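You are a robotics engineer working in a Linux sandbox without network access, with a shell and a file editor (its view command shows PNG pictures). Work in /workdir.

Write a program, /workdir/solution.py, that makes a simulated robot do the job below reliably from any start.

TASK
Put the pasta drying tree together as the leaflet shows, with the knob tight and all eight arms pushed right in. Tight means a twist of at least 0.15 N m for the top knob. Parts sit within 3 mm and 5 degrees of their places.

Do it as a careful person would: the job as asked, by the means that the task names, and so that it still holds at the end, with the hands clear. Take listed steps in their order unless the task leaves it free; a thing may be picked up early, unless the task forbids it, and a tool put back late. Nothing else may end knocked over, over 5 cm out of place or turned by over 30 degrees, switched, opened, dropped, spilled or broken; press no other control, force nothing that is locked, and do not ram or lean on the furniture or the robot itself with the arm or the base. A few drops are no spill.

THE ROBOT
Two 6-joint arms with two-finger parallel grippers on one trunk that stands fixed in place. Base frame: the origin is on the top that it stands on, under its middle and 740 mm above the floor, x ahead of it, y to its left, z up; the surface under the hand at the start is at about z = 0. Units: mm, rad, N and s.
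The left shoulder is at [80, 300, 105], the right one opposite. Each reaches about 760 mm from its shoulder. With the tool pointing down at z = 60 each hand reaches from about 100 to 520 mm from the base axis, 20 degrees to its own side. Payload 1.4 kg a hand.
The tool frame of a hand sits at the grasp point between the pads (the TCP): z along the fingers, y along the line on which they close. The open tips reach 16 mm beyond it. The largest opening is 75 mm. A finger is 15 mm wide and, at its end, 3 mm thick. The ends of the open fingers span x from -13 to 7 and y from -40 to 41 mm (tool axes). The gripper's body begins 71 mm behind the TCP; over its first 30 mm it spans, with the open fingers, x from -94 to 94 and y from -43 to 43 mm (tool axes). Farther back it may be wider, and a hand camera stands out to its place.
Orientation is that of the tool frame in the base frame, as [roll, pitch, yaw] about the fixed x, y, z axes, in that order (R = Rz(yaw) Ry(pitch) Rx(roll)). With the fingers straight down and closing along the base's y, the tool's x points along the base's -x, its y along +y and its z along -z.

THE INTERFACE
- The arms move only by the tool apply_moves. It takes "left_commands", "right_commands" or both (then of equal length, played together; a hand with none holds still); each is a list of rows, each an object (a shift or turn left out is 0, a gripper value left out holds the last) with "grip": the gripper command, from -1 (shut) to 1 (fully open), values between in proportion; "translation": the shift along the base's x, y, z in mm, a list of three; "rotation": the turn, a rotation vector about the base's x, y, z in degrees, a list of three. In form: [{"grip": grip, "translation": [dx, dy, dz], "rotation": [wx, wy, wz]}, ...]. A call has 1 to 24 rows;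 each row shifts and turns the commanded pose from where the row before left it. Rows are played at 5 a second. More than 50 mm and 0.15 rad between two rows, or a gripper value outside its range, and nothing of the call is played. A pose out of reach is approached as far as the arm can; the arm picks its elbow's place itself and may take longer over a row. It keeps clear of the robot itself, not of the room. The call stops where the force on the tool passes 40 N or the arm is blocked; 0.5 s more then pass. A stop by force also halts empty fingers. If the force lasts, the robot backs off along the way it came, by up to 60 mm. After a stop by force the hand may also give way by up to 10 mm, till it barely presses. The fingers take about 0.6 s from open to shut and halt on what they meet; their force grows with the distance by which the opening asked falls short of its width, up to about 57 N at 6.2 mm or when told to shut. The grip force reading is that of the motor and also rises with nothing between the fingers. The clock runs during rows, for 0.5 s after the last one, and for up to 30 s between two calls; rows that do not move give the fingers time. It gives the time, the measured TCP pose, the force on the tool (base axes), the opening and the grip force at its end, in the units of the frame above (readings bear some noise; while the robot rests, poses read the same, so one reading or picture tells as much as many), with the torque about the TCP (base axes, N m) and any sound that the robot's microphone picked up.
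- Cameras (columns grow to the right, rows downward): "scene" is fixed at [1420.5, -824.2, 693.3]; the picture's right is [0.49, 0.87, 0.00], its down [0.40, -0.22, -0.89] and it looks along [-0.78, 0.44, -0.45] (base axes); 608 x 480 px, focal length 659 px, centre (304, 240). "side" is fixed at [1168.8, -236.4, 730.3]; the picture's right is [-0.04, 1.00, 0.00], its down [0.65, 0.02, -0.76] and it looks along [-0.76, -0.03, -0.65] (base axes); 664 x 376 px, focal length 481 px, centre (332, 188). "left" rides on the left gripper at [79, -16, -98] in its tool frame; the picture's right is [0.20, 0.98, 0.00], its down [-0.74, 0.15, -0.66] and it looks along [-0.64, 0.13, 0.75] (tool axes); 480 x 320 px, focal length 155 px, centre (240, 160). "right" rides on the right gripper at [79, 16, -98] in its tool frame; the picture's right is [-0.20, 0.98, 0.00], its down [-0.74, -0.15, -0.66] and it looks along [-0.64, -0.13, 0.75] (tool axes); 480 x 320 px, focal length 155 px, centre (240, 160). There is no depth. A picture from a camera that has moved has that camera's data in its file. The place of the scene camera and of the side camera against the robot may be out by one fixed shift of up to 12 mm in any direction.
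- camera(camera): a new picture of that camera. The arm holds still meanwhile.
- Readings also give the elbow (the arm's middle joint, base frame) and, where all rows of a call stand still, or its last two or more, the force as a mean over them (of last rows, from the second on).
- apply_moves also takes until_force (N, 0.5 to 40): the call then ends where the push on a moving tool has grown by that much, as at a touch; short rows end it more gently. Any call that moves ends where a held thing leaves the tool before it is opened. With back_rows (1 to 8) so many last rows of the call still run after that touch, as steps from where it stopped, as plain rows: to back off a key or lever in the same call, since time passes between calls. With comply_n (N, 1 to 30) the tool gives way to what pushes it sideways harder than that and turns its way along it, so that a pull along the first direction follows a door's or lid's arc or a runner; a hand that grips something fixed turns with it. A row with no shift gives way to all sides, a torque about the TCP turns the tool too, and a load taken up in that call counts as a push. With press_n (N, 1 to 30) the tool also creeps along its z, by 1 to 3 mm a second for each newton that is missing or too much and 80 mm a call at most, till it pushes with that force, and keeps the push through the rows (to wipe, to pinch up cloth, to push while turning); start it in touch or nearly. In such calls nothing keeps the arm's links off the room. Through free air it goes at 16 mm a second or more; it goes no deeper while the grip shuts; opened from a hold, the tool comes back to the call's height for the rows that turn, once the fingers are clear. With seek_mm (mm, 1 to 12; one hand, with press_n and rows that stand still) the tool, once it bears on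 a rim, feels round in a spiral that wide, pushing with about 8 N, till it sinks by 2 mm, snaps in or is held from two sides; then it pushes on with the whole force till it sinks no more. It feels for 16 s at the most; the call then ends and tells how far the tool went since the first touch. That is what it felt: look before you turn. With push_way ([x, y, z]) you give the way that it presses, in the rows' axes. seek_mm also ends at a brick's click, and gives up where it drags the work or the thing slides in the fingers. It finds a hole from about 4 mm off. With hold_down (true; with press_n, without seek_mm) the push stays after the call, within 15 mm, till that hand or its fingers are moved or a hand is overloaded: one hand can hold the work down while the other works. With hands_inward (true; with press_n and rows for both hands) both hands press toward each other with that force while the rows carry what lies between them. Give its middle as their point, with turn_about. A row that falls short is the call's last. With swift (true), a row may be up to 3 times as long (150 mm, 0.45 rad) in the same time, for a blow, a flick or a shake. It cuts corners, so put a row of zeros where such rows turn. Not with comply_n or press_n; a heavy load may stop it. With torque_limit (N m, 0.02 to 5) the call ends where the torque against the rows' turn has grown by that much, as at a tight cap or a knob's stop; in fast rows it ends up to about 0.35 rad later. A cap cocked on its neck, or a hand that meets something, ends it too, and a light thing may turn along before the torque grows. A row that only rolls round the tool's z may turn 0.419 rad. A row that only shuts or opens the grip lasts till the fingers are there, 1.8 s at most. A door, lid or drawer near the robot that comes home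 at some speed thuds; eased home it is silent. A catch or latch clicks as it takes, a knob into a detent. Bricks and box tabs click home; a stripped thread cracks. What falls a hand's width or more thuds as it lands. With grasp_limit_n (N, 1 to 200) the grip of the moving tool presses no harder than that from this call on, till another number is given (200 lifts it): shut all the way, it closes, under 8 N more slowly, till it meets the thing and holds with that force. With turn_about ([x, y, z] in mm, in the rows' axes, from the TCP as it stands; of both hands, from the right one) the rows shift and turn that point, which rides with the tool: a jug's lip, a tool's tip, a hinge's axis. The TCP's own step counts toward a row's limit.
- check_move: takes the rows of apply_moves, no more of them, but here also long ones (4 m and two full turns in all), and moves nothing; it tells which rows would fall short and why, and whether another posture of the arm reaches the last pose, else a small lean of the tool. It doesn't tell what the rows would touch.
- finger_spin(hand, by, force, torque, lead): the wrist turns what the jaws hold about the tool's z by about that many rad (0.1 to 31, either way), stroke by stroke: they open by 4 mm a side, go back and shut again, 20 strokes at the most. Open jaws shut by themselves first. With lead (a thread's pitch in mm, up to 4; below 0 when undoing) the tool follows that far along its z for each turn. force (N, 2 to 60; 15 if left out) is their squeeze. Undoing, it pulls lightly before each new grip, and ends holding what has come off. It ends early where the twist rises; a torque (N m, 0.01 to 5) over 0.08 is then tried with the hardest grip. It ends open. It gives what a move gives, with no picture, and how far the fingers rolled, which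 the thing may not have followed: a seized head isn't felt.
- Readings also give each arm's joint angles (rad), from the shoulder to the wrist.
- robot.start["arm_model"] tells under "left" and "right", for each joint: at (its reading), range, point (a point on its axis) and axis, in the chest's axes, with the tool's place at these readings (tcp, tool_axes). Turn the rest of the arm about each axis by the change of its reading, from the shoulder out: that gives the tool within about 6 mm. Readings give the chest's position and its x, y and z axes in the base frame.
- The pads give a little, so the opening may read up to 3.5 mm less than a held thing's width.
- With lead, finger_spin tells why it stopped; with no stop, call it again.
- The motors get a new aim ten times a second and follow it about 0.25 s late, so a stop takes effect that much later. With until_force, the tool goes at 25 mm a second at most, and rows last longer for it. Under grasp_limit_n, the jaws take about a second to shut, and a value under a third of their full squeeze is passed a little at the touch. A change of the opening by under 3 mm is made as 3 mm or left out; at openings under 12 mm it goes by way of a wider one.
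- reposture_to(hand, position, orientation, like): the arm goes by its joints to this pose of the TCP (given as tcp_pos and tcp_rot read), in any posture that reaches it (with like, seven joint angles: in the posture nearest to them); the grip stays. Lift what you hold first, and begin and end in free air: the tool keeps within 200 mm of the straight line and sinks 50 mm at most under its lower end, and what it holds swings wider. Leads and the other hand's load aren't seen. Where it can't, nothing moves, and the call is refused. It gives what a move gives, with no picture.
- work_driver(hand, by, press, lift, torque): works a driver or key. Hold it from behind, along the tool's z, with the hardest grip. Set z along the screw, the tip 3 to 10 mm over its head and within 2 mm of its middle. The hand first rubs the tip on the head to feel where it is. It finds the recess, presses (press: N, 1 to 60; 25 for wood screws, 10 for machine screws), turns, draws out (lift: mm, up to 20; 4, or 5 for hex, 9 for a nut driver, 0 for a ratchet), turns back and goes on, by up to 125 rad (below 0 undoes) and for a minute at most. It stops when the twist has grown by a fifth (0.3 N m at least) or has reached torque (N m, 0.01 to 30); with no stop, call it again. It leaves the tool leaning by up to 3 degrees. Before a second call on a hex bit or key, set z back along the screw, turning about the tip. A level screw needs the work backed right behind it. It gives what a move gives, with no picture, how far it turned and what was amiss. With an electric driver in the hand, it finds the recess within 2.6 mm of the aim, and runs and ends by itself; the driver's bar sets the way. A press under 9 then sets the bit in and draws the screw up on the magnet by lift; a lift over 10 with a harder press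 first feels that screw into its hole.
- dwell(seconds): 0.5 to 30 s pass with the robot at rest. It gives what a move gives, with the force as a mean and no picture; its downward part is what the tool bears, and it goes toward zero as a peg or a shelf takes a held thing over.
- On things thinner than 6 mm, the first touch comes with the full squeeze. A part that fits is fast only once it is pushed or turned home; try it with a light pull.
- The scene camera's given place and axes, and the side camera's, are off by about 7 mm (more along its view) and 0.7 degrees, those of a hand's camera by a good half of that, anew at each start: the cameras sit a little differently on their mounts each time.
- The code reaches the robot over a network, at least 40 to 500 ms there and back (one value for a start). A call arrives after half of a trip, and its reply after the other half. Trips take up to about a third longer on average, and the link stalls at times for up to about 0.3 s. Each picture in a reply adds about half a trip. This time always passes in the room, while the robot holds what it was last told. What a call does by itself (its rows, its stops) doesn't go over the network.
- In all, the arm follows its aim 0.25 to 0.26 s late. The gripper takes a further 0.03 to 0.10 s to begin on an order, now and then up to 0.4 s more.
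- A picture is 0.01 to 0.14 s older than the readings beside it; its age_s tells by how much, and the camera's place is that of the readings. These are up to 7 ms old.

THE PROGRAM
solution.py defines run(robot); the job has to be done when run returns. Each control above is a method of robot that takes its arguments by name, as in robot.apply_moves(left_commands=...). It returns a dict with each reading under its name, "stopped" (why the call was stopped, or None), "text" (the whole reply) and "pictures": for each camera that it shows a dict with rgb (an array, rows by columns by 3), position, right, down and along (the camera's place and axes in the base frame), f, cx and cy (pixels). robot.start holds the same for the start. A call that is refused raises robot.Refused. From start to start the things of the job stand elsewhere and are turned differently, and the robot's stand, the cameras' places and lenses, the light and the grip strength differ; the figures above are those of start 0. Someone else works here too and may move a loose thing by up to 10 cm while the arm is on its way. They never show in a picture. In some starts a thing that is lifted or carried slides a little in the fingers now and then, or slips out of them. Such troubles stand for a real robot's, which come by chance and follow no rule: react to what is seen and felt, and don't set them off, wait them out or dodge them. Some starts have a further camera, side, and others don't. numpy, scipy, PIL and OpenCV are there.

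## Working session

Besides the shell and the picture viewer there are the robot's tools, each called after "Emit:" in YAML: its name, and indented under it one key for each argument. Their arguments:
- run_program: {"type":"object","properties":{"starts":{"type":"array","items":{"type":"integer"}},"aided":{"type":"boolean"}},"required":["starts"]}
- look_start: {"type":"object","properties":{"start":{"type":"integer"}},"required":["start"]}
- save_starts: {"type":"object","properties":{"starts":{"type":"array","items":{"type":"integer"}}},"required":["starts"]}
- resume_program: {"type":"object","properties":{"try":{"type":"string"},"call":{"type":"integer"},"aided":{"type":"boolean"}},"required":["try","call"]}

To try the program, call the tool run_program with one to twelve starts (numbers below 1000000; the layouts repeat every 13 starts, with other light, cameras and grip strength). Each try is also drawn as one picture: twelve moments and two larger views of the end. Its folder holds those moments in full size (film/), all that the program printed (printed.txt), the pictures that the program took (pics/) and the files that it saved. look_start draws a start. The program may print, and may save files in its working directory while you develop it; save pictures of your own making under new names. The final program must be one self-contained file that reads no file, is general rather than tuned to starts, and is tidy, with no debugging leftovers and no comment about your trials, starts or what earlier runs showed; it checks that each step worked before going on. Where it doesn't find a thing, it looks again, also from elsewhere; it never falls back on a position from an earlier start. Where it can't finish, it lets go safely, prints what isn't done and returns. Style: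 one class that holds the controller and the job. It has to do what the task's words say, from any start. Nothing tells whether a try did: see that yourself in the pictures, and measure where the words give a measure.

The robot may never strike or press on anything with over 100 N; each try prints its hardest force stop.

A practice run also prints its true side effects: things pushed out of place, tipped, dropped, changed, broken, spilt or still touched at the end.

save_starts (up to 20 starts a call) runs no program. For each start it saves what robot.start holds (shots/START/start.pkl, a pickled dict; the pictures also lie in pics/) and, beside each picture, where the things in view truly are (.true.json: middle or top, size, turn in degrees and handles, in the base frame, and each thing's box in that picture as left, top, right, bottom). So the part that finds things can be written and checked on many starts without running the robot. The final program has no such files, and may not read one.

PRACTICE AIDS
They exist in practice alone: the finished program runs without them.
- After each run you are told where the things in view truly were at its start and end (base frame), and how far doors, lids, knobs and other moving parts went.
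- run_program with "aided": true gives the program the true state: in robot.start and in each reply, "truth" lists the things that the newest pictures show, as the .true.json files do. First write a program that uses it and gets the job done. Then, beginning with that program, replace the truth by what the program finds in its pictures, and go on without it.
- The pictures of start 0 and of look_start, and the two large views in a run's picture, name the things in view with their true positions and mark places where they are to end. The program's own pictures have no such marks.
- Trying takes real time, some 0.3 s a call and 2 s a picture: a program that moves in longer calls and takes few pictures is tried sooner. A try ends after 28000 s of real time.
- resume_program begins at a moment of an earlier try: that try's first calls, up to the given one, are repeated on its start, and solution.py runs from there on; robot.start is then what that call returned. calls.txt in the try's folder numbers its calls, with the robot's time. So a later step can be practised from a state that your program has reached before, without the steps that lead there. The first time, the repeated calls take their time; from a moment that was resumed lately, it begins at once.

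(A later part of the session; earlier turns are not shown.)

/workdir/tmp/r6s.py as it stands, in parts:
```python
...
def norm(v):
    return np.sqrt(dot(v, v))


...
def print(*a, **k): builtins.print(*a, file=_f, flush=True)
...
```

```bash
cd /workdir && cat src/world.py src/room.py
```

```text
# ---------------------------------------------------------------- what is known of the world

class Body:
    """A part or a camera. Its pose is held relative to its parent: the table (None), a hand or another body."""

    def __init__(self, name, shape, T, parent, state):
        self.name, self.shape, self.pose, self.parent, self.state = name, shape, T, parent, state
        self.play = np.zeros((6, 6))
        self.found = self.fitted = self.strayed = self.haunts = False
        self.misses = 0

    @property
    def known(self):
        return self.found and self.misses < 2

    def stack(self):
        """The body and those that it rests on."""
        return [self] + (self.parent.stack() if isinstance(self.parent, Body) else [])

    def root(self):
        return self.stack()[-1]


class World:
    """A Kalman filter over the errors of the arms, the cameras' mounts and the places of the parts."""

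    # An arm's errors: its mount, and for each joint an offset, flex, play and an unforeseeable rest; link lengths.
    MOUNT, OFFSET, FLEX, PLAY, SLOP, LENGTHS = (slice(6 * i, 6 * i + 6) for i in range(6))
    SLOP_SIGMA = np.array([0.12, 0.08, 0.08, 0.12, 0.15, 0.2]) * DEG
    ARM_SIGMA = np.r_[sigmas(2.5, 0.25), np.array([1, 1.5, 1.5, 2, 2, 2]) * DEG, np.full(6, 1e-4 * DEG),
                      np.full(6, 0.15 * DEG), SLOP_SIGMA, np.full(6, 0.7)]

    def __init__(self, start, rng):
        self.rng = rng
        self.cov = np.diag(np.tile(self.ARM_SIGMA, 2) ** 2)
        stand = np.vstack([np.vstack([adjoint(pose(p=-BASE[hand])), np.zeros((30, 6))]) for hand in HANDS])
        self.cov += stand @ np.diag(sigmas(2, (0.8, 0.8, 0.1)) ** 2) @ stand.T
        self.errors = {hand: np.zeros(36) for hand in HANDS}
        self.joints = {hand: ik(hand, read_pose(start, hand)) for hand in HANDS}
        self.opening = {hand: start[hand + '_gripper_width'] for hand in HANDS}
        self.bodies, self.cameras, self.mounts, self.hints = [], {}, {}, {}
        self.table_tones, self.calibrations = {}, dict.fromkeys(HANDS, 0)
        for name, shot in sorted(start['pictures'].items(), key=lambda item: item[0] in HANDS):
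            T = Picture(shot).pose
            if name in HANDS:
                self.mounts[name] = inv(read_pose(start, name)) @ T
                self.cameras[name] = self.add(name, None, self.mounts[name], sigmas((2.7, 2.7, 4.5), 0.3), name)
            else:
                self.cameras[name] = self.add(name, None, T, sigmas((8, 8, 12), 0.6))
        self.part = {name: self.add(name, shape) for name, shape in (
            ('lower foot', foot_shape(False)), ('upper foot', foot_shape(True)), ('post', post_shape()),
            ('pale hub', hub_shape('pale', 0)), ('collar', collar_shape()),
            ('dark hub', hub_shape('dark', np.pi / 4)), ('knob', knob_shape()))}
        dowel, racks = dowel_shape(), [self.add('rack', rack_shape()) for _ in range(2)]
        self.dowels = [self.add('dowel', dowel, shift(x, 0, 18) @ rx(np.pi / 2), sigmas((0.5, 0.3, 1.5), 0.3), rack)
                       for rack in racks for x in (-48, -16, 16, 48)]

    def add(self, name, shape, T=np.eye(4), sigma=np.zeros(6), parent=None):
        body = Body(name, shape, T, parent, slice(len(self.cov), len(self.cov) + 6))
        self.cov = np.pad(self.cov, (0, 6))
        self.cov[body.state, body.state] = body.play = scatter(sigma)
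        self.bodies.append(body)
        return body

    @property
    def parts(self):
        """The things whose place is known."""
        return [body for body in self.bodies if body.root().found]

    @staticmethod
    def arm_state(hand):
        return slice(0, 36) if hand == 'left' else slice(36, 72)

    def mount(self, hand):
        """The move by which an arm's base is off."""
        base = pose(p=BASE[hand])
        return base @ twist(self.errors[hand][self.MOUNT]) @ inv(base)

    def arm(self, hand, q):
        """The tool's true pose at these readings, and how it moves with each of the arm's errors."""
        e, load = self.errors[hand], weight_torques(chain(hand, q))
        lean = np.tanh(load / 50)
        links = LINKS.copy()
        stretched = ((1, 0), (2, 0), (2, 2), (3, 0), (3, 2), (4, 2))
        links[tuple(zip(*stretched))] += e[self.LENGTHS]
        base, mount = pose(p=BASE[hand]), self.mount(hand)
        bent = q + e[self.OFFSET] + e[self.FLEX] * load + e[self.PLAY] * lean + e[self.SLOP]
        frames = [mount @ F for F in chain(hand, bent, links)]
        turns = screws(frames)
        slides = np.array([np.r_[frames[i - 1][:3, axis], 0, 0, 0] for i, axis in stretched]).T
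        return frames[-1], np.hstack([adjoint(mount @ base), turns, turns * load, turns * lean, turns, slides])

    def readings_for(self, hand, T):
        """The joint readings at which the tool truly has this pose."""
        q = wanted = ik(hand, T)
        for _ in range(3):
            q = q + wanted - ik(hand, self.arm(hand, q)[0])
        return q

    def rough_readings(self, hand, tools):
        """The same for many poses at once, allowing only for the largest errors."""
        return ik(hand, inv(self.mount(hand)) @ tools) - self.errors[hand][self.OFFSET]

    def place(self, thing):
        """The pose of a body or a hand in the base frame."""
        if thing is None:
            return np.eye(4)
        if thing in HANDS:
            return self.arm(thing, self.joints[thing])[0]
        return self.place(thing.parent) @ thing.pose

    def sway(self, thing):
        """The small move, in the base frame, that each error in the state gives a body or a hand."""
        if isinstance(thing, Body):
            J = self.sway(thing.parent)
            J[:, thing.state] = adjoint(self.place(thing))
            return J
        J = np.zeros((6, len(self.cov)))
        if thing:
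            J[:, self.arm_state(thing)] = self.arm(thing, self.joints[thing])[1]
        return J

    def relative(self, body, to):
        """How the errors move a body against another thing, in the body's own frame."""
        return adjoint(inv(self.place(body))) @ (self.sway(body) - self.sway(to))

    def doubt(self, body, to=None):
        H = self.relative(body, to)
        return H @ self.cov @ H.T

    def read(self, hand, q):
        """Takes new joint readings. The farther a joint has gone, the less is known of its slop."""
        change = np.abs(q - self.joints[hand])
        kept = np.exp(-change / 0.3 - 0.25 * np.tanh(change / (0.4 * DEG)))
        rows = np.arange(72)[self.arm_state(hand)][self.SLOP]
        self.errors[hand][self.SLOP] *= kept
        self.cov[rows] *= kept[:, None]
        self.cov[:, rows] *= kept
        self.cov[rows, rows] += self.SLOP_SIGMA ** 2 * (1 - kept ** 2)
        self.joints[hand] = q

    def hear(self, reply):
        """Takes both arms' readings from a reply of the robot."""
        for hand in HANDS:
            self.read(hand, ik(hand, read_pose(reply, hand)))
            self.opening[hand] = reply[hand + '_gripper_width']

    def loosen(self, body, sigma, frame=None):
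        """Allows for an unknown move of a body, in its own axes or about another frame."""
        about = np.eye(4) if frame is None else inv(self.place(body)) @ frame
        self.cov[body.state, body.state] += scatter(sigma, about)

    def jog(self, body, scale=1.0):
        """Allows for a nudge, by which a body and those that it rests on have moved within their play."""
        for link in body.stack():
            self.cov[link.state, link.state] += link.play * (scale if link is body.root() else min(scale, 1.5)) ** 2

    def hold(self, body, hand):
        """Lets a body move with a hand from now on. A hub's broad faces can slide on the pads, but hardly tilt."""
        H, tilt = self.relative(body, hand), 0.15 if 'hub' in body.name else 0.4
        body.pose, body.parent = inv(self.place(hand)) @ self.place(body), hand
        self.cov[body.state] = H @ self.cov
        self.cov[:, body.state] = self.cov @ H.T
        body.play = scatter(sigmas((1, 0.1, 1), (tilt, 1.5, tilt)), inv(body.pose))
        body.found, body.fitted = True, False

    def reset(self, body, parent, T, sigma, play):
        """Forgets where a body was and puts it at a pose relative to a parent."""
        body.pose, body.parent, body.play, body.found, body.misses = T, parent, play, True, 0
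        self.cov[body.state] = 0
        self.cov[:, body.state] = 0
        self.loosen(body, sigma)

    def lay(self, body, T, sigma):
        """Takes a body to lie on the table at about this pose."""
        level, body.haunts = pose(p=apply(T, body.shape.middle)), False
        self.reset(body, None, T, sigmas(0.2, 0.1), scatter(sigmas((1, 1, 0), (0, 0, 0.7)), inv(T) @ level))
        self.loosen(body, sigma, level)

    def lose(self, body):
        """Gives up a body's place, and so that of all that rests on it. If it rested on another, it may still be
        there, and stays an obstacle until it is found."""
        body.haunts = isinstance(body.parent, Body)
        self.reset(body, None, self.place(body), np.zeros(6), body.play)
        body.found, body.fitted, body.strayed = False, False, True

    def correct(self, H, information, pull):
        """A Kalman step for a measurement of H times the errors, in information form."""
        spread = self.cov @ H.T
        gain = spread @ np.linalg.inv(np.eye(len(H)) + information @ H @ spread)
        step = gain @ pull
        self.cov -= gain @ information @ spread.T
        self.cov = (self.cov + self.cov.T) / 2
        for hand in HANDS:
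            self.errors[hand] += step[self.arm_state(hand)]
        for body in self.bodies:
            body.pose = body.pose @ twist(step[body.state])

    def constrain(self, body, to, frame, wanted, sigma):
        """Takes it as known that a frame on a body has the wanted pose, in the axes with a finite sigma."""
        T = self.place(body) @ frame
        information = np.diag(1 / sigma ** 2)
        self.correct(adjoint(inv(frame)) @ self.relative(body, to), information, information @ untwist(inv(T) @ wanted))

    def arm_balls(self, hand):
        return arm_balls(chain(hand, ik(hand, self.place(hand))), hand_balls(hand, self.opening[hand]))

    def screen(self, name, without=(), camera=None):
        """A test of which points in a camera's frame are hidden from it by the robot or by parts."""
        arms = [hand for hand in HANDS if camera is None or hand != name]
        camera = self.place(self.cameras[name]) if camera is None else camera
        eye, fingers = camera[:3, 3], 2 * len(FINGER_BALLS)
        covers = [(part.shape, inv(self.place(part)), -0.3) for part in self.parts if part not in without]
        covers += [(fingers_shape(round(self.opening[hand], 1)),
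                    self.cameras[hand].pose @ inv(camera) if hand == name else inv(self.place(hand)),
                    1.2 if hand == name else 2.5) for hand in HANDS if hand not in without]
        balls = np.vstack([STAND_BALLS] + [np.column_stack(self.arm_balls(hand))[fingers:] for hand in arms])
        centres, radii = balls[:, :3], balls[:, 3]
        apart = norm(centres - eye) > radii + 25

        def hidden(points):
            points = apply(camera, points)
            mask = (to_segment(centres[apart], eye, points) < radii[apart]).any(1)
            for shape, back, grow in covers:
                mask[~mask] = shape.hides(apply(back, eye), apply(back, points[~mask]), grow)
            return mask
        return hidden

    def shows(self, hand, tool, points):
        """The share of the points that a hand's camera would have in view, or in front of it, from a tool pose."""
        camera = tool @ self.cameras[hand].pose
        seen = apply(inv(camera), points)
        within = (np.abs(seen[:, 0]) < 1.35 * seen[:, 2]) & (np.abs(seen[:, 1]) < 0.93 * seen[:, 2])
        return np.mean(within & ~self.screen(hand, camera=camera)(seen - 24 * unit(seen)))

    def covered(self, name, picture):
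        """The pixels in which the robot sees itself."""
        return picture.covered(self.screen(name, self.parts), 4)

    def develop(self, name, shot):
        """Makes a picture ready for matching, and takes the arm's readings from it. Until a camera has had a good
        look at the table, the least red tone just in front of the robot is taken for the table's."""
        picture = Picture(shot)
        if name in HANDS:
            self.read(name, ik(name, picture.pose @ inv(self.mounts[name])))
        count, tones = self.table_tones.get(name, (1000, (-0.19, -0.17, 4.8)))
        if count < 15000:
            near = norm(picture.on_plane(self.place(self.cameras[name])) - [170, -170]) < 270
            shown = picture.tones[near & ~self.covered(name, picture) & (picture.tones[..., 2] > 3.7)]
            table = shown[shown[:, 0] < np.percentile(shown[:, 0], 25) + 0.05] if len(shown) else shown
            if len(table) > count:
                self.table_tones[name] = count, tones = len(table), np.median(table, 0)
        picture.classify(tones)
        return picture

    def recall(self, records):
        """Goes through kept pictures, with the arms as they were then. Gives each one developed, and its camera."""
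        for name, shot, reply in records:
            self.hear(reply)
            yield name, self.develop(name, shot)

    def take(self, H, fit, X, floor):
        """Corrects the filter by a fit, allowing for errors that all its edges have in common."""
        view = adjoint(inv(X))
        distance = norm(X[:3, 3])
        common = np.diag(floor ** 2) + view @ np.diag(sigmas((0, 0, 0.003 * distance), 0.04) ** 2) @ view.T
        soften = np.linalg.inv(np.eye(6) + fit[2] @ common)
        self.correct(H, soften @ fit[2], soften @ fit[3])

    def see_fingers(self, hand, picture):
        """Learns how a hand's camera sits from where it shows the fingers."""
        camera = self.cameras[hand]
        H, X = -adjoint(inv(self.place(hand))) @ (self.sway(camera) - self.sway(hand)), inv(camera.pose)
        fit = match(picture, fingers_shape(round(self.opening[hand], 1)), X, H @ self.cov @ H.T,
                    self.screen(hand, [hand]), self.rng)
        if fit and fit[1] > 0.7:
            self.take(H, fit, X, sigmas(1.2, 0.6))
            self.calibrations[hand] += 1

    def together(self, parts):
        """The shape of some parts as they lie, in the first one's frame."""
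        back = inv(self.place(parts[0]))
        return Group([(part.shape, back @ self.place(part)) for part in parts]) if parts[1:] else parts[0].shape

    def family(self, root):
        """A body and all that rests on it."""
        return [root] + [body for body in self.bodies if root in body.stack()[1:]]

    def see_parts(self, name, picture, parts, share=0.6, length=20, floor=sigmas(0.15, 0.15)):
        """Matches parts as one, and takes the fit if that share of their edges is found. Gives the share found,
        or None if too little is in view."""
< truncated lines 294-370 >
...in roots if not body.known]
        if not sought:
            return
        camera = self.cameras[name]
        unsure = [part for root in sought for part in self.family(root)]
        finder = partial(self.finder, name, picture, unsure)
        kinds = {'dowel': self.dowels[0].shape,
                 **{body.name: self.together(self.family(body)) for body in roots + sought[::-1]}}
        self.hints[name] = []
        for outline, tone in list(finder().patches([(p.shape, self.place(p)) for p in self.parts if p not in unsure])):
            kind, T, fit = finder().identify(outline, tone, kinds, self.rng) or (None, None, None)
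            body = next((body for body in sought if body.name == kind), None)
            if body:
                self.events.append(('found', kind, round(fit[1], 2), body.found, apply(T, kinds[kind].middle))) #D
                self.lay(body, T, Finder.ANYWHERE)
                self.take(self.relative(body, camera), fit, inv(self.place(camera)) @ T, sigmas(0.5, 0.5))
                sought.remove(body)
            else:
                self.hints[name].append(finder().ground(centroid(outline), 15))


# ---------------------------------------------------------------- where the arms can go

JOINT_REACH = np.array([450, 420, 330, 240, 180, 110.0])


class Room:
    """The table, what stands on it besides the parts, and the free ways between these."""

    CELL, CORNER, CELLS, TALLEST = 10.0, np.array([-400.0, -1100.0, 0.0]), (140, 160), 290
    FOOTPRINTS = (((0, 0), 75), (BASE['left'][:2], 125), (BASE['right'][:2], 125))
    LEEWAY, ELBOW_ROOM, BODY_ROOM = 5 * DEG, 12, 5

    def __init__(self, world, rng):
        self.world, self.rng = world, rng
        self.views, self.refused = [], {hand: [] for hand in HANDS}
        self.forgive()
        self.cells = self.CORNER[:2] + self.CELL * np.indices(self.CELLS).transpose(1, 2, 0)
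        self.top, self.table, self.wall = None, np.zeros(self.CELLS), (EX, -200.0)
        self.set_heights(np.full(self.CELLS, self.TALLEST))

    def forgive(self):
        """Forgets the postures in which a step has failed, the extra room that the robot has asked for, and the slack
        that a tight grasp has been allowed."""
        self.shunned, self.slack = {hand: [] for hand in HANDS}, 0
        self.elbow_room, self.body_room = self.ELBOW_ROOM, self.BODY_ROOM

    def set_heights(self, heights):
        self.heights = heights #D
        filled = (np.arange(40) * self.CELL <= heights[..., None]) & (heights[..., None] > 0)
        self.space = (ndimage.distance_transform_edt(~filled, self.CELL) - self.CELL).astype(np.float32)

    def lookup(self, field, points):
        cells = (points - self.CORNER[:field.ndim]) / self.CELL
        return ndimage.map_coordinates(field, np.moveaxis(cells, -1, 0), order=1, mode='nearest')

    def note(self, name, picture):
        """Keeps what a picture tells of free space: wherever table or wood shows, nothing else stands."""
        table = picture.colours['table'] > 0.5
        other = (~table & (picture.colours['wood'] < 0.5)).astype(np.uint8)
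        broad = cv2.morphologyEx(other, cv2.MORPH_OPEN, np.ones((5, 5)))
        drawn = cv2.morphologyEx(broad & (picture.colours['robot'] < 0.5), cv2.MORPH_CLOSE, np.ones((21, 21)))
        free = table | ((broad | drawn) == 0)
        kinds = np.where(self.world.covered(name, picture), 0, 1 + free + table).astype(np.uint8)
        self.views.append((name, self.world.joints.get(name), picture.f, picture.centre, kinds))

    def leaflet(self, solid, rim, facing):
        """The least and the greatest height of each cell, given that the leaflet leans back from its lower edge;
        that is sought among some cells."""
        edges = (shift(*self.cells[rim].T)[:, None] @ rz(facing + np.arange(-30, 31, 2) * DEG)).reshape(-1, 4, 4)
        strip = np.transpose(grid((8, 16, 30), np.arange(-200, 201, 25), 0))
        behind, before = (self.lookup(solid * 1.0, carry(edges, k * strip)[..., :2]).mean(1) for k in (-1, 1))
        self.leaflet_fit = (behind - before).max(), edges[(behind - before).argmax()] #D
        if np.max(behind - before, initial=0) < 0.7:
            return np.zeros(self.CELLS), np.full(self.CELLS, self.TALLEST)
        edge = edges[np.argmax(behind - before)]
        ahead, aside = np.moveaxis((self.cells - edge[:2, 3]) @ edge[:2, :2], -1, 0)
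        slope, near = np.clip(24 - 2 * ahead, 0, self.TALLEST), np.abs(ahead + 5) < 145
        return slope * (near & (np.abs(aside) < 210)), np.where(near & (np.abs(aside) < 350), slope, self.TALLEST)

    def votes(self, levels):
        """For each cell and level, how many noted pictures show it blocked, before wood and before the table."""
        voxels = np.concatenate([np.repeat(self.cells[:, :, None], len(levels), 2),
                                 np.broadcast_to(levels[:, None], self.CELLS + (len(levels), 1))], -1)
        votes = np.zeros((4,) + voxels.shape[:3], np.int16)
        for name, q, f, centre, kinds in self.views:
            camera = self.world.cameras[name].pose
            seen = apply(inv(camera if q is None else self.world.arm(name, q)[0] @ camera), voxels)
            pixels = np.rint(centre + f * seen[..., :2] / np.maximum(seen[..., 2:], 1e-3))
            shown = (seen[..., 2] > 30) & np.all((pixels >= 0) & (pixels < kinds.shape[::-1]), -1)
            shown &= (norm(seen) < 750) | (q is None)
            kind = np.zeros(shown.shape, np.uint8)
            kind[shown] = kinds[tuple(pixels[shown].astype(int).T[::-1])]
            votes += kind == np.arange(4)[:, None, None, None]
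        return votes[1:]

    def outline(self, green):
        """How far each cell lies inside the table's top, given those that show its colour."""
        labels, _ = ndimage.label(ndimage.binary_closing(green, np.ones((5, 5))))
        near = labels[(norm(self.cells - [150, -150]) < 250) & (labels > 0)]
        corners = np.int32(hull(np.argwhere(labels == np.bincount(near, minlength=1).argmax())[:, ::-1]))
        return ndimage.distance_transform_edt(cv2.fillConvexPoly(np.zeros(self.CELLS, np.uint8), corners, 1), self.CELL)

    def remap(self):
        """Carves the fixed obstacles out of all noted pictures. The table's outline is taken from the first ones,
        which look down from high enough to tell it from the walls."""
        levels = np.arange(0, self.TALLEST, 20)
        blocked, wood, table = self.votes(levels)
        green = ndimage.binary_opening(table[..., 0] > 0.5 * (wood + blocked)[..., 0], np.ones((3, 3)))
        if self.top is None:
            self.top = self.outline(green)
        top, standing = self.top > 0, wood + table <= 0.2 * blocked
        spots = self.cells[top]
        front = unit(np.linalg.eigh(np.cov(spots.T))[1][:, 0])
        front = min((rz(a)[:2, :2] @ front * np.sign(front[0]) for a in np.arange(-12, 13) * DEG),
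                    key=lambda way: np.ptp(spots @ way))
        depth, side = self.cells @ front - min(spots @ front), front[::-1] * [-1, 1]
        inside = np.minimum(self.cells @ side - min(spots @ side), max(spots @ side) - self.cells @ side)
        behind = (depth < 400) & (inside > 0)
        own = np.any([norm(self.cells - centre) < radius for centre, radius in self.FOOTPRINTS], 0)
        solid = ndimage.binary_opening(standing[..., 0] & ~own & (top | behind), np.ones((5, 5)))
        # A glossy thing mirrors the table at its foot, and shows only higher up.
        glossy = (standing & (blocked > 1))[..., :4].any(2) & ~own & behind & (inside > 70)
        bodies = solid | ndimage.binary_opening(glossy, np.ones((5, 5)))
        overhang = (ndimage.distance_transform_edt(~bodies) <= 5 - self.slack / 6) & ~own
        standing &= solid[..., None] | (overhang[..., None] & (blocked > 1))
        standing = ndimage.binary_opening(standing, np.ones((3, 3, 1)))
        rim = solid & (depth > 150) & ndimage.binary_dilation(green, iterations=2)
        least, most = self.leaflet(solid, rim, np.arctan2(front[1], front[0]))
        heights = np.clip(((standing & (levels < most[..., None])) * (levels + 20)).max(2), least, most)
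        self.wall = np.r_[front, 0], min(spots @ front)
        self.set_heights(heights)
        self.table = ndimage.distance_transform_edt(top & ~own & (heights == 0), self.CELL) - self.CELL

    def scene(self, skip=()):
        parts = self.world.parts + [body for body in self.world.bodies if body.haunts]
        return [(part.shape, self.world.place(part)) for part in parts if part not in skip]

    @staticmethod
    def own_room(hand, q, carried):
        """The distance from an arm to the trunk and the other base, and from what it carries to its own shoulder."""
        frames = chain(hand, q)
        centres, radii = arm_balls(frames, carried)
        fixed = [(np.eye(4), capsule) for capsule in TRUNK] + [(pose(p=BASE[OTHER[hand]]), c) for c in PLINTH]
        own = [(pose(p=BASE[hand]), capsule) for capsule in PLINTH] + list(zip(frames, SHOULDER))
        return np.min([(to_segment(centres[:, some], *np.moveaxis(carry(T, np.array([a, b], float)), -2, 0))
                        - 0.8 * radii[some]).min(1) - r
                       for some, capsules in ((slice(None), fixed), (slice(len(carried)), own))
                       for T, (a, b, r) in capsules], 0)

    def rooms(self, hand, q, carried, scene, others=()):
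        """The room round an arm at these joint angles: of the hand and of the links to the things about, to the
        robot's body, and to other balls. With no scene, only the robot counts. The axis of the arm's base counts as
        body, because the arm folds over backward where the wrist crosses it."""
        if len(q) > 400:
            return np.concatenate([self.rooms(hand, part, carried, scene, others)
                                   for part in np.array_split(q, len(q) // 400 + 1)])
        frames = chain(hand, q)
        centres, radii = arm_balls(frames, carried)
        things, arm = np.full((2,) + centres.shape[:2], 999.0)
        if scene is not None:
            things = np.min([centres[..., 2], self.lookup(self.space, centres) - 3,
                             centres @ self.wall[0] - self.wall[1] - 10], 0)
        flat, sizes = centres.reshape(-1, 3), np.tile(radii, len(q))
        squares = dot(flat, flat)

        def within(middle, reach):
            return np.flatnonzero(squares - 2 * flat @ middle + middle @ middle < (sizes + reach + 45) ** 2)
        for shape, T in scene or ():
            near = within(apply(T, shape.middle), shape.radius)
            things.flat[near] = np.minimum(things.flat[near], to_boxes(apply(inv(T), flat[near]), shape.boxes))
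        for at, extents in others:
            for some in np.array_split(np.arange(len(at)), len(at) // 24 + 1):
                middle = at[some].mean(0)
                near = within(middle, max(norm(at[some] - middle) + extents[some]) + self.elbow_room)
                apart = (distances(at[some], flat[near]) - extents[some, None]).min(0)
                arm.flat[near] = np.minimum(arm.flat[near], apart - self.elbow_room)
        body = self.own_room(hand, q, carried)
        if (close := body < 45).any():
            read = self.world.rough_readings(hand, fk(hand, q[close]))
            body[close] = np.minimum(self.own_room(hand, read, carried),
                                     self.own_room(hand, read + self.world.errors[hand][World.OFFSET], carried) + 5)
        body = np.minimum(2 * (body - self.body_room), dot(frames[5][:, :3, 3] - BASE[hand], frames[0][:, :3, 0]) - 45)
        for refused in self.refused[hand]:
            body = np.minimum(body, norm((q - refused) * JOINT_REACH) - 25)
        things, n = things - radii, len(carried)
        return np.stack([things[:, :n].min(1), things[:, n:].min(1), body, (arm - radii).min(1)], 1).clip(None, 45)

    def route(self, start, goal, free, trail, margin):
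        """Joint angles to go by, in straight stretches that keep clear; None if there is no way. They are chosen
        among random ones and those of a trail by which the arm came."""
        ends = np.array([start, goal])
        at_ends = free(ends)

        def passable(a, b):
            q = np.linspace(a, b, int(norm((b - a) * JOINT_REACH) / 14) + 2)
            away = distances(q * JOINT_REACH, ends * JOINT_REACH)[..., None]
            wanted = np.minimum(margin, (np.minimum(at_ends, 0.6 * at_ends) - 1.5 + 0.08 * away).min(1))
            return np.all(free(q[::5]) > wanted[::5]) and np.all(free(q) > wanted)
        if passable(start, goal):
            return ends
        for count, spread in ((150, 0.25), (400, 0.45), (900, 0.7)):
            share = np.clip(self.rng.uniform(-0.4, 1.4, (count, 1)), 0, 1)
            nodes = start + share * (goal - start) + spread * self.rng.uniform(0.3, 1.2, (count, 1)) * (
                self.rng.standard_normal((count, 6)) * [0.7, 0.7, 0.9, 1, 1, 1] - [0, 0.6, 0.4, 0, 0, 0])
            nodes = nodes[leeway(nodes) > 1.5 * self.LEEWAY]
            nodes = np.vstack([ends, *trail, nodes[free(nodes).min(1) > margin][:160]])
            lengths = distances(nodes * JOINT_REACH, nodes * JOINT_REACH) + 30
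            proven = set()
            for _ in range(count):
                costs, before = dijkstra(lengths, indices=0, return_predecessors=True)
                if np.isinf(costs[1]):
                    break
                path = [1]
                while path[-1]:
                    path.append(before[path[-1]])
                for step in zip(path, path[1:]):
                    if step not in proven and not passable(*nodes[list(step)]):
                        lengths[step] = lengths[step[::-1]] = 0
                        break
                    proven.add(step)
                else:
                    return nodes[path[::-1]]
        return None

    def viewpoints(self, hand, target, near, far, liking, count=9000):
        """Joint angles from which the hand's camera shows a point, best first. liking rates the camera's place."""
        rng, mount = self.rng, self.world.cameras[hand].pose
        away = unit(rng.standard_normal((count, 3)))
        away[:, 2] = np.abs(away[:, 2]) * 1.15 - 0.15
        away, distance = unit(away), rng.uniform(near, far, count)
        ray = unit(np.stack([rng.uniform(-0.8, 0.8, count), rng.uniform(-0.7, -0.3, count), np.ones(count)], 1))

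        def frame(z, hint):
            x = unit(np.cross(hint, z))
            return pose(np.stack([x, np.cross(z, x), z], -1))
        camera = moved(frame(-away, rng.standard_normal((count, 3))) @ inv(frame(ray, EY)),
                       target + away * distance[:, None])
        q = ik(hand, camera @ inv(mount))
        keep = (leeway(q) > 1.6 * self.LEEWAY) & (q[:, 2] > 38 * DEG)
        cost = (2 * (distance - near) / (far - near) + ray[:, 0] ** 2 - liking(away)
                + norm((q - self.world.joints[hand]) * JOINT_REACH) / 900)[keep]
        return q[keep][np.argsort(cost)]
```

```bash
cd /workdir && cat lg sm; ls runs | tail -12; ls runs/045_start75 | head -30; ./lg 045_start75 | grep -n -A4 "TAKE" | head -60
```

```text
#!/bin/bash
# lg run [from] : compact log
cut -c1-${W:-200} /workdir/runs/$1/log.txt | sed 's/  */ /g; s/np.float64//g' | grep -v '^ *\(File\|~\|self\|\^\|Traceback\)' | tail -n +${2:-1}
#!/bin/bash
# sm RUNNUMBER [starts] : failures and other notable lines
n=$1; shift
for d in $(if [ $# = 0 ]; then ls -d /workdir/runs/${n}_start* | sort -V; else for s in "$@"; do echo /workdir/runs/${n}_start$s; done; fi); do
echo "=== $(basename $d) $(grep -o 'END.*' $d/log.txt)"; awk '/STEP/{st=$0; sub(/.*STEP /,"",st)} /FAILURE|  \| |Error|Not done|event.*found/{ if ($0 ~ /event/ && st ~ /look over/) next; print st " :: " $0}' $d/log.txt | sed 's/  */ /g; s/np.float64//g' | cut -c1-${W:-170} | uniq | head -${N:-14}
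done
044_start72
044_start74
045_start73
045_start75
045_start76
045_start78
045_start80
045_start81
045_start82
045_start83
045_start84
045_start87
calls.txt
ck_128.pkl
ck_130.pkl
ck_193.pkl
ck_233.pkl
ck_261.pkl
ck_266.pkl
ck_32.pkl
ck_320.pkl
ck_48.pkl
ck_492.pkl
ck_531.pkl
ck_575.pkl
ck_614.pkl
ck_669.pkl
ck_724.pkl
ck_782.pkl
ck_79.pkl
ck_791.pkl
ck_860.pkl
ck_871.pkl
ck_886.pkl
ck_901.pkl
ck_916.pkl
ck_972.pkl
film
film.png
log.pkl
log.txt
pics
6:[32 #14 t=59] TAKE right lower foot [-36. 0. 24. 0. 180.01 0. ] [ 27.08 11.72 115.11 53.14 -0.05 -14.36]
7-[36 #15 t=99] hover [-0.22 -0.17 0.15 -0.01 -0.03 -0.02] [0.65 0.43 0.78 0.18 0.17 0.27]
8-[39 #16 t=102] at grasp [ 1.3 -0.13 0.19 -0.15 0.06 0.17]
9-[42 #17 t=107] lifted 39.8 [ 0.94 -0.09 -0.15 -0.3 -0.43 0.3 ] [0.63 0.35 0.79 0.38 0.26 0.26]
10-[45 #18 t=112] put lower foot [ 0.76 0.96 0.42 0.12 -0.17 0.21]
--
13:[48 #19 t=116] TAKE right upper foot [ 35.3 0. 23.97 0. 175.01 0. ] [ 60.09 20.17 103.41 51.36 -0.97 -8.02]
14-[51 #20 t=120] hover [ 0.09 -0.02 0.04 -0.01 0. 0. ] [0.61 0.41 0.73 0.14 0.13 0.24]
15-[54 #21 t=124] at grasp [ 1.42 -0.33 -0.61 -0.04 0.18 -0.05]
16-[57 #22 t=128] lifted 39.8 [ 0.71 -0.08 -1.3 0.09 0.02 -0.37] [0.6 0.36 0.72 0.42 0.23 0.25]
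17-[63 #25 t=142] MATE upper foot ['right', 'left'] [ 0.85 -0.17 44.22] [ 30.72 20.67 102.88 52.21 3.56 45.78]
--
27:[79 #31 t=174] TAKE right post [ 0. 6.55 134.59 94.16 -94.16 49.02] [ -8.88 28.37 95.93 30.03 -24.6 -41.98]
28-[82 #32 t=181] hover [-0.06 0.2 0.13 -0.02 -0.01 0.03] [0.49 0.61 0.58 0.11 0.19 0.18]
29-[85 #33 t=184] at grasp [-1.42 2.86 1.54 -0.32 0.12 -0.17]
30-[89 #34 t=194] lifted 27.5 [-0.74 -0.02 -0.09 0.11 -0.18 -0.12] [0.51 0.69 0.75 0.19 0.21 0.23]
31-[96 #37 t=207] MATE post ['right', 'left'] [ 2.06 2.56 32.91] [ 71.42 0.41 126.28 49.05 54.79 -95.71]
--
42:[128 #47 t=264] TAKE right pale hub [ -5.14 0. 19.13 169.16 -0. 61.57] [-16.77 35.62 98.82 55.71 -38.88 73.76]
43-[130 #47 t=279] FAILURE there is no free way for the right arm
44-[130 #47 t=279] STEP fit the pale hub 2
45-[138 #51 t=308] FETCH pale hub direct 18.0 right detour 10.5 (5.4, 'right', array([ 435.91, -337.18, 29. ]))
46:[138 #51 t=308] TAKE right pale hub [ 0. 19.14 19.13 104.1 104.1 -37.89] [ 8.72 1.03 135.79 3.73 8.33 9.95]
47-[141 #52 t=317] hover [-0.03 0.01 0.02 -0. -0.01 -0.01] [0.29 0.58 0.41 0.11 0.15 0.19]
48-[144 #53 t=321] at grasp [ 0.37 -1.42 0.61 0.2 0.24 0.11]
49-[147 #54 t=325] lifted 57.6 [ 1.48 0.03 -0.15 0.04 0.6 0.01] [0.31 0.7 0.4 0.29 0.29 0.46]
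50-[151 #55 t=334] put pale hub [ 2.03 0.68 -0.71 0.52 -0.28 0.25]
--
52:[154 #56 t=338] TAKE right pale hub [ 0. -0. 13. 90.74 90.74 -52.39] [ 10.68 22.16 111.26 41.76 29.66 -99.69]
53-[157 #57 t=342] hover [ 0.17 0.01 0.18 0.01 -0. -0.03] [0.29 0.58 0.36 0.14 0.3 0.16]
54-[160 #58 t=346] at grasp [-0.07 -0.09 -0.31 -0.14 -0.06 0.35]
55-[163 #59 t=350] lifted 57.4 [-0.11 -0.2 -0.67 -0.15 0.4 0.09] [0.25 0.6 0.32 0.22 0.24 0.4 ]
56-[169 #62 t=362] MATE pale hub ['right', 'left'] [ -0.45 1.85 101.12] [ 21.1 -20.84 114.92 39.51 -44.45 -33.65]
--
68:[193 #68 t=407] TAKE right collar [ 4. -4. 20.66 -140.79 58.32 58.32] [ 64.48 -2.3 137.08 25.1 -41.42 -60.82]
69-[197 #69 t=420] hover [ 0.06 -0.01 0.04 -0.02 -0.02 -0.02] [0.34 0.38 0.32 0.16 0.17 2.35]
70-[201 #70 t=424] at grasp [ 0.03 0.69 -1.1 -0.14 -0.26 0.25]
71-[205 #71 t=428] lifted 34.9 [-1.51 -0.1 -1.58 0. -0.46 0.02] [0.5 0.55 0.42 0.89 0.83 0.53]
72-[213 #74 t=440] MATE collar ['right', 'left'] [ 0.37 -0.84 80.55] [ 42.43 -15.46 95.7 56.98 8.53 9.5 ]
--
82:[233 #80 t=474] TAKE right dark hub [ -0. 5.66 18.66 100.85 100.85 -41.77] [-15.51 50.46 63.4 32.63 32.18 38.83]
83-[237 #81 t=482] hover [-0. -0.03 0.03 -0.01 -0.01 0.01] [0.25 0.47 0.31 0.13 0.17 0.21]
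84-[240 #82 t=486] at grasp [-1.44 1.44 -0.4 -0.19 -0.29 0.02]
85-[243 #83 t=490] lifted 57.8 [-1.24 0.11 -1.18 -0.04 -0.25 0.23] [0.28 0.55 0.31 0.27 0.27 0.46]
86-[249 #86 t=505] event left nudged dark hub (0.49, 143) (0.88, 137) [ 0.12 0.2 1.09 -0.58 -0.16 0.1 ]
--
95:[261 #92 t=528] TAKE right knob [ 0. 0. 22. -50.5 121.92 23.55] [ 91.83 26.11 103.8 26.72 -45.45 -58.78]
96- | 266 apply_moves None ["right hand out of reach, approached as far as the arm can: row 3 (row 3: the arm would meet the robot's body; short by 4.0 mm and 0.017 rad)"]
97-[266 #92 t=538] FAILURE a move of the right arm was hindered
98-[266 #92 t=538] STEP fit the knob 2
99-[273 #93 t=559] event scene nudged dark hub (0.52, 164) (0.81, 114) [ 4.35 -7.6 -0.02 1.44 1.03 0.53]
--
102:[276 #96 t=559] TAKE right knob [ 0. 0. 22. -50.5 121.92 23.55] [ 91.81 26.11 103.8 26.73 -45.46 -58.79]
103- | 280 check_move None ["right hand would fall short: row 4 (row 4: the arm would meet the robot's body; short by 4.0 mm and 0.017 rad; no clear posture reaches the last pose from here; it does with 
104-[283 #97 t=576] hover [ 0.15 0.09 -0.06 0.11 0. 0.09] [0.62 0.56 0.38 0.25 0.25 1.21]
105-[288 #98 t=580] at grasp [ 0.33 0.92 -0.2 -0.43 -0.4 0.04]
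106-[292 #99 t=584] lifted 32.3 [-1.56 0.07 -0.45 -0.06 -0.35 0.07] [0.7 0.64 0.34 0.95 0.98 0.54]
--
116:[323 #108 t=636] TAKE right post [ 0. 0. 80. 87.26 87.26 -55.59] [ 19.31 -17.72 149.21 -2.8 -47.21 -29.98]
117-[327 #109 t=645] hover [-0.03 -0.53 -0.04 -0.1 0.02 -0.16] [0.36 0.48 0.29 0.11 0.17 0.35]
```

```bash
cd /workdir && sed -n 290,375p src/world.py; cat src/dev.py
```

```text
    def see_parts(self, name, picture, parts, share=0.6, length=20, floor=sigmas(0.15, 0.15)):
        """Matches parts as one, and takes the fit if that share of their edges is found. Gives the share found,
        or None if too little is in view."""
        camera, T = self.cameras[name], self.place(parts[0])
        X = inv(self.place(camera)) @ T
        H = adjoint(inv(T)) @ (np.mean([self.sway(part) for part in parts], 0) - self.sway(camera))
        fit = match(picture, self.together(parts), X, H @ self.cov @ H.T + scatter(sigmas(0.2, 0.2)),
                    self.screen(name, parts), self.rng)
        self.fits[parts[0] if len(parts) < 2 or parts[0].name == 'rack' and floor[0] < 1 else self.cameras[name]] = fit and (round(fit[1], 2), round(fit[4])) #D
        if not fit or fit[4] < max(length, 45 * (fit[1] <= share)):
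            return None
        if fit[1] > share:
            self.take(H, fit, X, floor)
        return fit[1]

    def see_ends(self, name, picture, dowel):
        """Corrects where a dowel lies lengthwise, of which its long edges tell nothing."""
        X = inv(self.place(self.cameras[name])) @ self.place(dowel)
        if slide := overhang(picture, X, self.screen(name, [dowel])):
            self.events.append(('slid', self.dowels.index(dowel), slide)) #D
            dowel.pose = dowel.pose @ shift(z=slide)
            self.loosen(dowel, sigmas((0, 0, 3), 0))
            self.see_parts(name, picture, [dowel])

    def see(self, name, picture):
        """Corrects the filter by all that a picture shows, the clearest things first. Gives the parts seen."""
        if name in HANDS and self.calibrations[name] < 3 and self.opening[name] > 70:
            self.see_fingers(name, picture)
        camera = self.cameras[name]
        back = inv(self.place(camera))

        def rank(part):
            seen = apply(back @ self.place(part), part.shape.edges[::9, 0])
            shown = (seen[:, 2] > 20) & picture.inside(picture.project(seen))
            return np.sum(shown / np.maximum(norm(seen), 80) ** 2) * (0.1 if part.name == 'dowel' else 1)

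        def blur(part):
            H = adjoint(shift(*-part.shape.middle))[:3] @ self.relative(part, camera)
            distance = norm(apply(back @ self.place(part), part.shape.middle))
            return picture.f * np.sqrt(np.trace(H @ self.cov @ H.T)) / distance
        self.fits, self.events = {}, [] #D
        ranks = {part: rank(part) for part in self.parts}
        shown = sorted((part for part in ranks if ranks[part] > 0), key=ranks.get, reverse=True)
        lying = [part for part in shown if part.root().parent is None]
        unsure = min(map(blur, lying), default=0)
        if unsure > 1.2 and (self.see_parts(name, picture, lying, 0.5, 150, sigmas(2, 0.5)) or 0) <= 0.5 and unsure > 5:
            return set()
        self.unsure = unsure #D
        racks = list(dict.fromkeys(part.parent for part in lying if part.root().name == 'rack'))
        groups = [self.family(rack) for rack in racks]
        groups = [[part] for part in shown if part.name != 'dowel'] + groups + [[p] for p in shown if p.name == 'dowel']
        shares = {group[0]: self.see_parts(name, picture, group) for group in groups}
        for group in groups:
            part = group[0]
            if shares[part] is not None and shares[part] <= 0.6 and part.parent not in racks:
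                cov, plain = self.cov.copy(), max(0.75, shares[part] + 0.33 * (part in racks))
                was, first = self.place(part), self.fits[part] #D
                self.jog(part, 4)
                if (self.see_parts(name, picture, group, plain, 50 + 40 * len(group)) or 0) > plain:
                    shares[part] = 1
                    self.events.append(('nudged', part.name, first, self.fits[part], untwist(inv(was) @ self.place(part)) * U)) #D
                else:
                    self.cov = cov
            if shares[part] is not None:
                part.misses = 0 if shares[part] > 0.6 else part.misses + (shares[part] < 0.45)
        seen = [part for part in shares if (shares[part] or 0) > 0.6]
        for part in seen:
            if part.name == 'dowel' and not part.fitted:
                self.see_ends(name, picture, part)
        self.discover(name, picture)
        return set(seen)

    def finder(self, name, picture, sought):
        camera, J = self.cameras[name], self.sway(self.cameras[name])
        return Finder(picture, self.place(camera), J @ self.cov @ J.T, self.screen(name, sought))

    def discover(self, name, picture):
        """Looks for what isn't found, or is missed at its place, among the patches that nothing known explains."""
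        roots = [body for body in self.bodies if body.shape and body.parent is None]
        sought = [body for body in roots if not body.known]
        if not sought:
            return
        camera = self.cameras[name]
        unsure = [part for root in sought for part in self.family(root)]
        finder = partial(self.finder, name, picture, unsure)


import builtins, pickle, time, os, sys, traceback, copy
_f = open('log.txt', 'w')
np.set_printoptions(precision=2, suppress=True, linewidth=200, legacy='1.25')
def print(*a, **k): builtins.print(*a, file=_f, flush=True)
U = np.array([1, 1, 1, 57.3, 57.3, 57.3])
NAMES={'lower cross foot':'lower foot','upper cross foot':'upper foot','pasta tree post':'post','pale hub':'pale hub','dark hub':'dark hub','spacer collar':'collar','top knob':'knob','drying arm':'dowel'}

class Spy:
    """logs all calls"""
    def __init__(self, robot):
        self.robot = robot; self.start = robot.start; self.log = []; self.shots = []; self.plays = []; self.n = 0; self.truth = robot.start.get('truth'); self.owner = None; self.Refused = robot.Refused; self.t = 0; self.wall = 0
    def __getattr__(self, name):
        if name.startswith('__'): raise AttributeError(name)
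        def f(**kw):
            t0 = time.time(); r = getattr(self.robot, name)(**kw); self.n += 1; self.wall += time.time() - t0
            if r.get('truth'): self.truth = r['truth']
            self.t = r.get('time', self.t)
            self.log.append((self.n, name, {k: v for k, v in r.items() if k not in ('pictures', 'text')}))
            extra = [l for l in r['text'].split('\n') if l and not l.startswith(('left_', 'right_', 'time', 'chest', 'taken', 'every row')) and 'joints allow' not in l]
            if r.get('stopped') or (extra and name != 'camera'): print('  |', self.n, name, r.get('stopped'), extra)
            if name == 'camera':
                w = self.owner.world; p = r['pictures'][kw['camera']]
                self.shots.append(dict(p, rgb=cv2.imencode('.jpg', np.asarray(p['rgb'])[..., ::-1], [1, 93])[1], cam=kw['camera'], n=self.n, joints=dict(w.joints), opening=dict(w.opening), truth=r.get('truth')))
            return r
        return f

class DevPickler(pickle.Pickler):
    def persistent_id(self, o):
        if isinstance(o, type) and globals().get(o.__name__) is o and o.__name__ in ('Shape', 'Body', 'World', 'Room', 'Picture', 'Spy', 'Dev'): return o.__name__
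    def reducer_override(self, o):
        if type(o).__name__ in ('Shape', 'Body', 'World', 'Room', 'Picture'): return object.__new__, (type(o),), o.__dict__
        return NotImplemented
class DevUnpickler(pickle.Unpickler):
    def persistent_load(self, n): return globals()[n]

class Dev(Assembler):
    def __init__(self, robot):
        spy = Spy(robot); super().__init__(spy); spy.owner = self; self.t0 = time.time(); self.c0 = time.process_time()
    def say(self, *a):
        print('[%d #%d t=%.0f]' % (self.robot.n, len(self.robot.shots), self.robot.t), *a)
        if a[0] == 'STEP' and self.explored: self.checkpoint(self.robot.n)
    def noted(self, c, s):
        W = self.world; shot = self.robot.shots[-1]
        shot['camera'] = W.place(W.cameras[c]); shot['parts'] = [(p.name, W.place(p), p in s, W.fits.get(p)) for p in W.parts]
        for e in W.events: self.say('   event', c, *e)
        return s
    def look(self, *cameras):
        return set().union(*[self.noted(c, Assembler.look(self, c)) for c in cameras])
    def chart(self, c, p):
        return self.noted(c, super().chart(c, p))
    def checkpoint(self, tag):
        state = {k: v for k, v in self.__dict__.items() if k not in ('robot', 'reply', 't0', 'c0')}
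        R = self.room; keep = R.views, R.space; R.dev = None; R.views, R.space = [(*v[:4], cv2.imencode('.png', v[4])[1]) for v in R.views], None
        G = {p.shape: p.shape.grasps for p in self.world.bodies if p.shape}
        for s in G: s.grasps = None
        with open(f'ck_{tag}.pkl', 'wb') as f: DevPickler(f).dump((state, self.robot.n))
        R.views, R.space = keep
        for s in G: s.grasps = G[s]
    def restore(self, path):
        fresh = self.world; state, n = DevUnpickler(open(path, 'rb')).load(); self.__dict__.update(state); self.robot.n = n
        for a, b in zip(self.world.bodies, fresh.bodies): a.shape = b.shape; a.__dict__.setdefault('strayed', not a.found and a.play.any())
        self.room.__dict__.setdefault('top', None); self.room.__dict__.setdefault('slack', 0); [a.__dict__.setdefault('haunts', False) for a in self.world.bodies]; self.room.set_heights(self.room.heights); self.room.views = [(*v[:4], cv2.imdecode(v[4], 0)) for v in self.room.views]
    def save(self):
        self.say('END wall %.0f robot %.0f cpu %.0f' % (time.time() - self.t0, self.robot.wall, time.process_time() - self.c0))
        pickle.dump({'log': self.robot.log, 'shots': self.robot.shots, 'start': self.robot.start}, open('log.pkl', 'wb'))
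    def true(self, name):
        return [(t['centre'], t['yaw'], t.get('tilt')) for t in self.robot.truth or () if NAMES.get(t['name']) == name]
    def truth_in(self, hub, socket):
        h = [t for t in self.robot.truth or () if NAMES.get(t['name']) == hub.name]
        if not h: return ''
        c = np.array(h[0]['centre']); e = (self.world.place(hub) @ socket @ shift(z=70))[:3, 3]
        t = min((t for t in self.robot.truth if t['name'] == 'drying arm'), key=lambda t: norm(np.array(t['centre']) - e), default=None)
        return t and 'TRUE %.1f tilt %s' % (114 - norm(np.array(t['centre']) - c), t['tilt'])

RESUME = None
def run(robot):
    d = Dev(robot)
    try:
        if RESUME: d.restore(RESUME)
        d.assemble()
    except Exception:
        print(traceback.format_exc())
    finally:
        d.save()
```

```bash
cd /workdir && cat > tmp/g1.py <<'EOF'
import re,glob,numpy as np
rows=[]
for f in sorted(glob.glob('runs/0[34][0-9]_start*/log.txt')):
    if int(f[5:8])<38: continue
    q=None
    for l in open(f):
        if ' TAKE ' in l:
            v=re.findall(r'\[([^\]]*)\]',l)
            try: q=np.array(v[2].split(),float); nm=l.split('TAKE ')[1].split('[')[0]
            except Exception: q=None
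        elif 'at grasp' in l and q is not None:
            v=np.array(re.findall(r'\[([^\]]*)\]',l)[1].split(),float)
            rows.append((f[5:-8],nm,q,np.linalg.norm(v[:3]),np.linalg.norm(v[3:]))); q=None
print(len(rows))
for r in sorted(rows,key=lambda r:r[2][2]):
    if r[2][2]<62 and (abs(r[2][5])>80 or r[3]>5): print(r[0],r[1],r[2].round(),round(r[3],1),round(r[4],1))
print([ (r[0],r[1],r[2].round(),round(r[3],1)) for r in rows if r[3]>7 and r[2][2]>=62])
EOF
python3 tmp/g1.py
```

```text
1190
038_start25 right dark hub  [-20.  70.  32.  23. -14. -10.] 9.2 1.3
045_start75 right dowel  [-12.  67.  42.  27.   9. 104.] 23.0 2.9
045_start75 right dowel  [-13.  67.  43.  23.  -1. 103.] 17.4 1.7
042_start42 right dowel  [-18.  61.  43.  55. -13. 112.] 5.8 1.1
045_start75 right dowel  [-13.  67.  43.  23.  -2. 103.] 20.6 1.8
045_start75 right dowel  [-16.  63.  44.  39. -12. 104.] 21.9 3.1
039_start29 right dowel  [-17.  61.  44.  51. -17. 113.] 4.2 0.4
045_start81 right dowel  [-18.  60.  44.  55. -13. 112.] 4.3 0.8
044_start68 right dowel  [-17.  61.  45.  50. -17. 113.] 3.0 0.5
038_start16 right dowel  [-19.  61.  47.  47. -23. 113.] 7.9 1.5
038_start20 right dowel  [-16.  59.  47.  54. -15. 108.] 1.4 0.5
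039_start28 right dowel  [-18.  59.  47.  55. -16. 104.] 8.1 1.0
042_start44 right dowel  [-12.  59.  47.  44.   2. 101.] 6.9 0.9
038_start23 right dowel  [-13.  64.  47.  23.   3. 102.] 2.4 0.3
042_start39 right dowel  [-15.  56.  48.  49. -20. -61.] 6.9 0.7
039_start32 right dowel  [-11.  56.  49.  39. -13. -43.] 6.5 0.8
045_start75 right dowel  [-13.  63.  50.  22.   3. 103.] 20.4 2.4
038_start18 right dowel  [-12.  57.  50.  42.   1. 101.] 3.0 0.1
043_start57 right dowel  [-12.  57.  50.  42.   1. 101.] 2.8 0.4
039_start31 right dowel  [-12.  57.  51.  42.   1. 101.] 2.9 0.6
044_start70 right dowel  [-13.  57.  51.  42.   1. 100.] 3.5 0.6
044_start129 right dowel  [ -6.  54.  51.  47.  -6. -43.] 5.2 0.4
045_start83 right dowel  [-14.  57.  51.  40.  -5.  99.] 2.7 0.3
039_start32 right dowel  [  3.  56.  51.  40.  14. -38.] 5.8 0.6
044_start65 right dowel  [ -9.  53.  52.  48. -13. -57.] 11.2 0.9
039_start27 right dowel  [ -4.  55.  53.  60.  17. -81.] 2.5 0.2
042_start44 right dowel  [-16.  56.  53.  53. -17.  99.] 6.9 0.5
039_start31 right dowel  [-16.  55.  53.  53. -18.  99.] 3.1 0.6
038_start26 right dowel  [-11.  55.  54.  34.  -7. -62.] 5.5 0.9
040_start5 right dowel  [-13.  55.  54.  41.   1. 100.] 2.4 0.2
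045_start83 right dowel  [-17.  55.  54.  53. -18.  98.] 2.6 0.3
040_start5 right dowel  [  8.  53.  54.  58.   0. -88.] 4.3 0.2
038_start14 right dowel  [-20.  55.  54.  42.  -9.  83.] 2.7 0.5
043_start57 right dowel  [-17.  55.  54.  53. -18.  98.] 1.8 0.2
042_start90 right dowel  [-15.  53.  54.  39. -18. -50.] 5.2 0.9
039_start36 right dowel  [-15.  58.  55.  34. -12. 104.] 4.3 0.7
039_start28 right dowel  [-12.  54.  55.  42.  10. 107.] 3.2 0.2
038_start18 right dowel  [-16.  55.  55.  52. -17.  98.] 4.7 0.6
044_start70 right dowel  [-17.  54.  55.  53. -18.  98.] 5.1 0.1
043_start62 right dowel  [-15.  57.  56.  33. -12. 104.] 4.2 0.5
044_start66 right dowel  [ -7.  54.  57.  40.   8. -85.] 2.4 0.7
039_start33 right dark hub  [-19.  55.  57.  20.  -3.  -3.] 10.5 0.7
041_start40 right dowel  [ -7.  54.  57.  40.   8. -85.] 3.2 0.3
038_start20 right dark hub  [-19.  56.  57.  17.  -4.  -3.] 5.3 0.4
041_start41 right dowel  [-13.  54.  57.  39.   4. 106.] 1.8 0.3
040_start1 right dowel  [ -8.  53.  57.  40.   2. -87.] 2.4 0.4
041_start46 right dowel  [ -2.  50.  58.  52.  -5. -59.] 6.6 1.1
043_start54 right dowel  [-14.  53.  58.  39.   4. 106.] 2.3 0.6
044_start129 right knob  [ 99.  48.  58.  57. -12. -91.] 1.9 0.4
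044_start65 right dowel  [-21.  53.  58.  48. -13. 112.] 4.1 0.7
042_start49 right dowel  [ -5.  52.  59.  34.  -6. -68.] 5.1 0.2
043_start52 right dowel  [-21.  52.  59.  48. -13. 112.] 5.1 0.6
042_start77 right knob  [ 99.  48.  59.  57. -10. -97.] 2.1 0.6
042_start90 right knob  [100.  48.  60.  52. -10. -72.] 7.2 0.7
043_start52 right dowel  [ -6.  48.  60.  48.  -7. -54.] 5.7 0.9
045_start80 right dowel  [-13.  52.  60.  37.   5. 106.] 2.0 0.4
039_start27 right dowel  [ -5.  52.  61.  39.  14. -84.] 5.5 0.5
039_start36 right dowel  [ -9.  55.  61.  21.  15. 106.] 3.3 0.5
044_start66 right post  [ -3.  49.  61.  44. -25. -42.] 5.8 1.3
042_start53 right dowel  [ -6.  51.  62.  38.   8. -85.] 1.5 0.7
038_start23 right dowel  [ -9.  55.  62.  20.  15. 106.] 2.4 0.3
042_start90 left collar  [-62.  56.  62.  57.  40. -98.] 1.4 0.6
[('038_start16', 'left dowel ', array([-43.,  21., 110.,  53.,  19., -78.]), np.float64(10.3)), ('038_start22', 'right dowel ', array([-64.,  29.,  91.,  44., -20., -89.]), np.float64(8.7)), ('043_start57', 'right pale hub ', array([ 19.,  24., 120.,  63.,  31., -46.]), np.float64(25.3)), ('043_start61', 'right post ', array([-79.,   6., 138.,  31., -35.,  99.]), np.float64(7.7)), ('045_start75', 'right dowel ', array([ -9.,  54.,  63.,  20.,  16., 106.]), np.float64(10.0)), ('045_start80', 'right dowel ', array([-18.,  46.,  71.,  44., -16., 103.]), np.float64(11.1))]
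```

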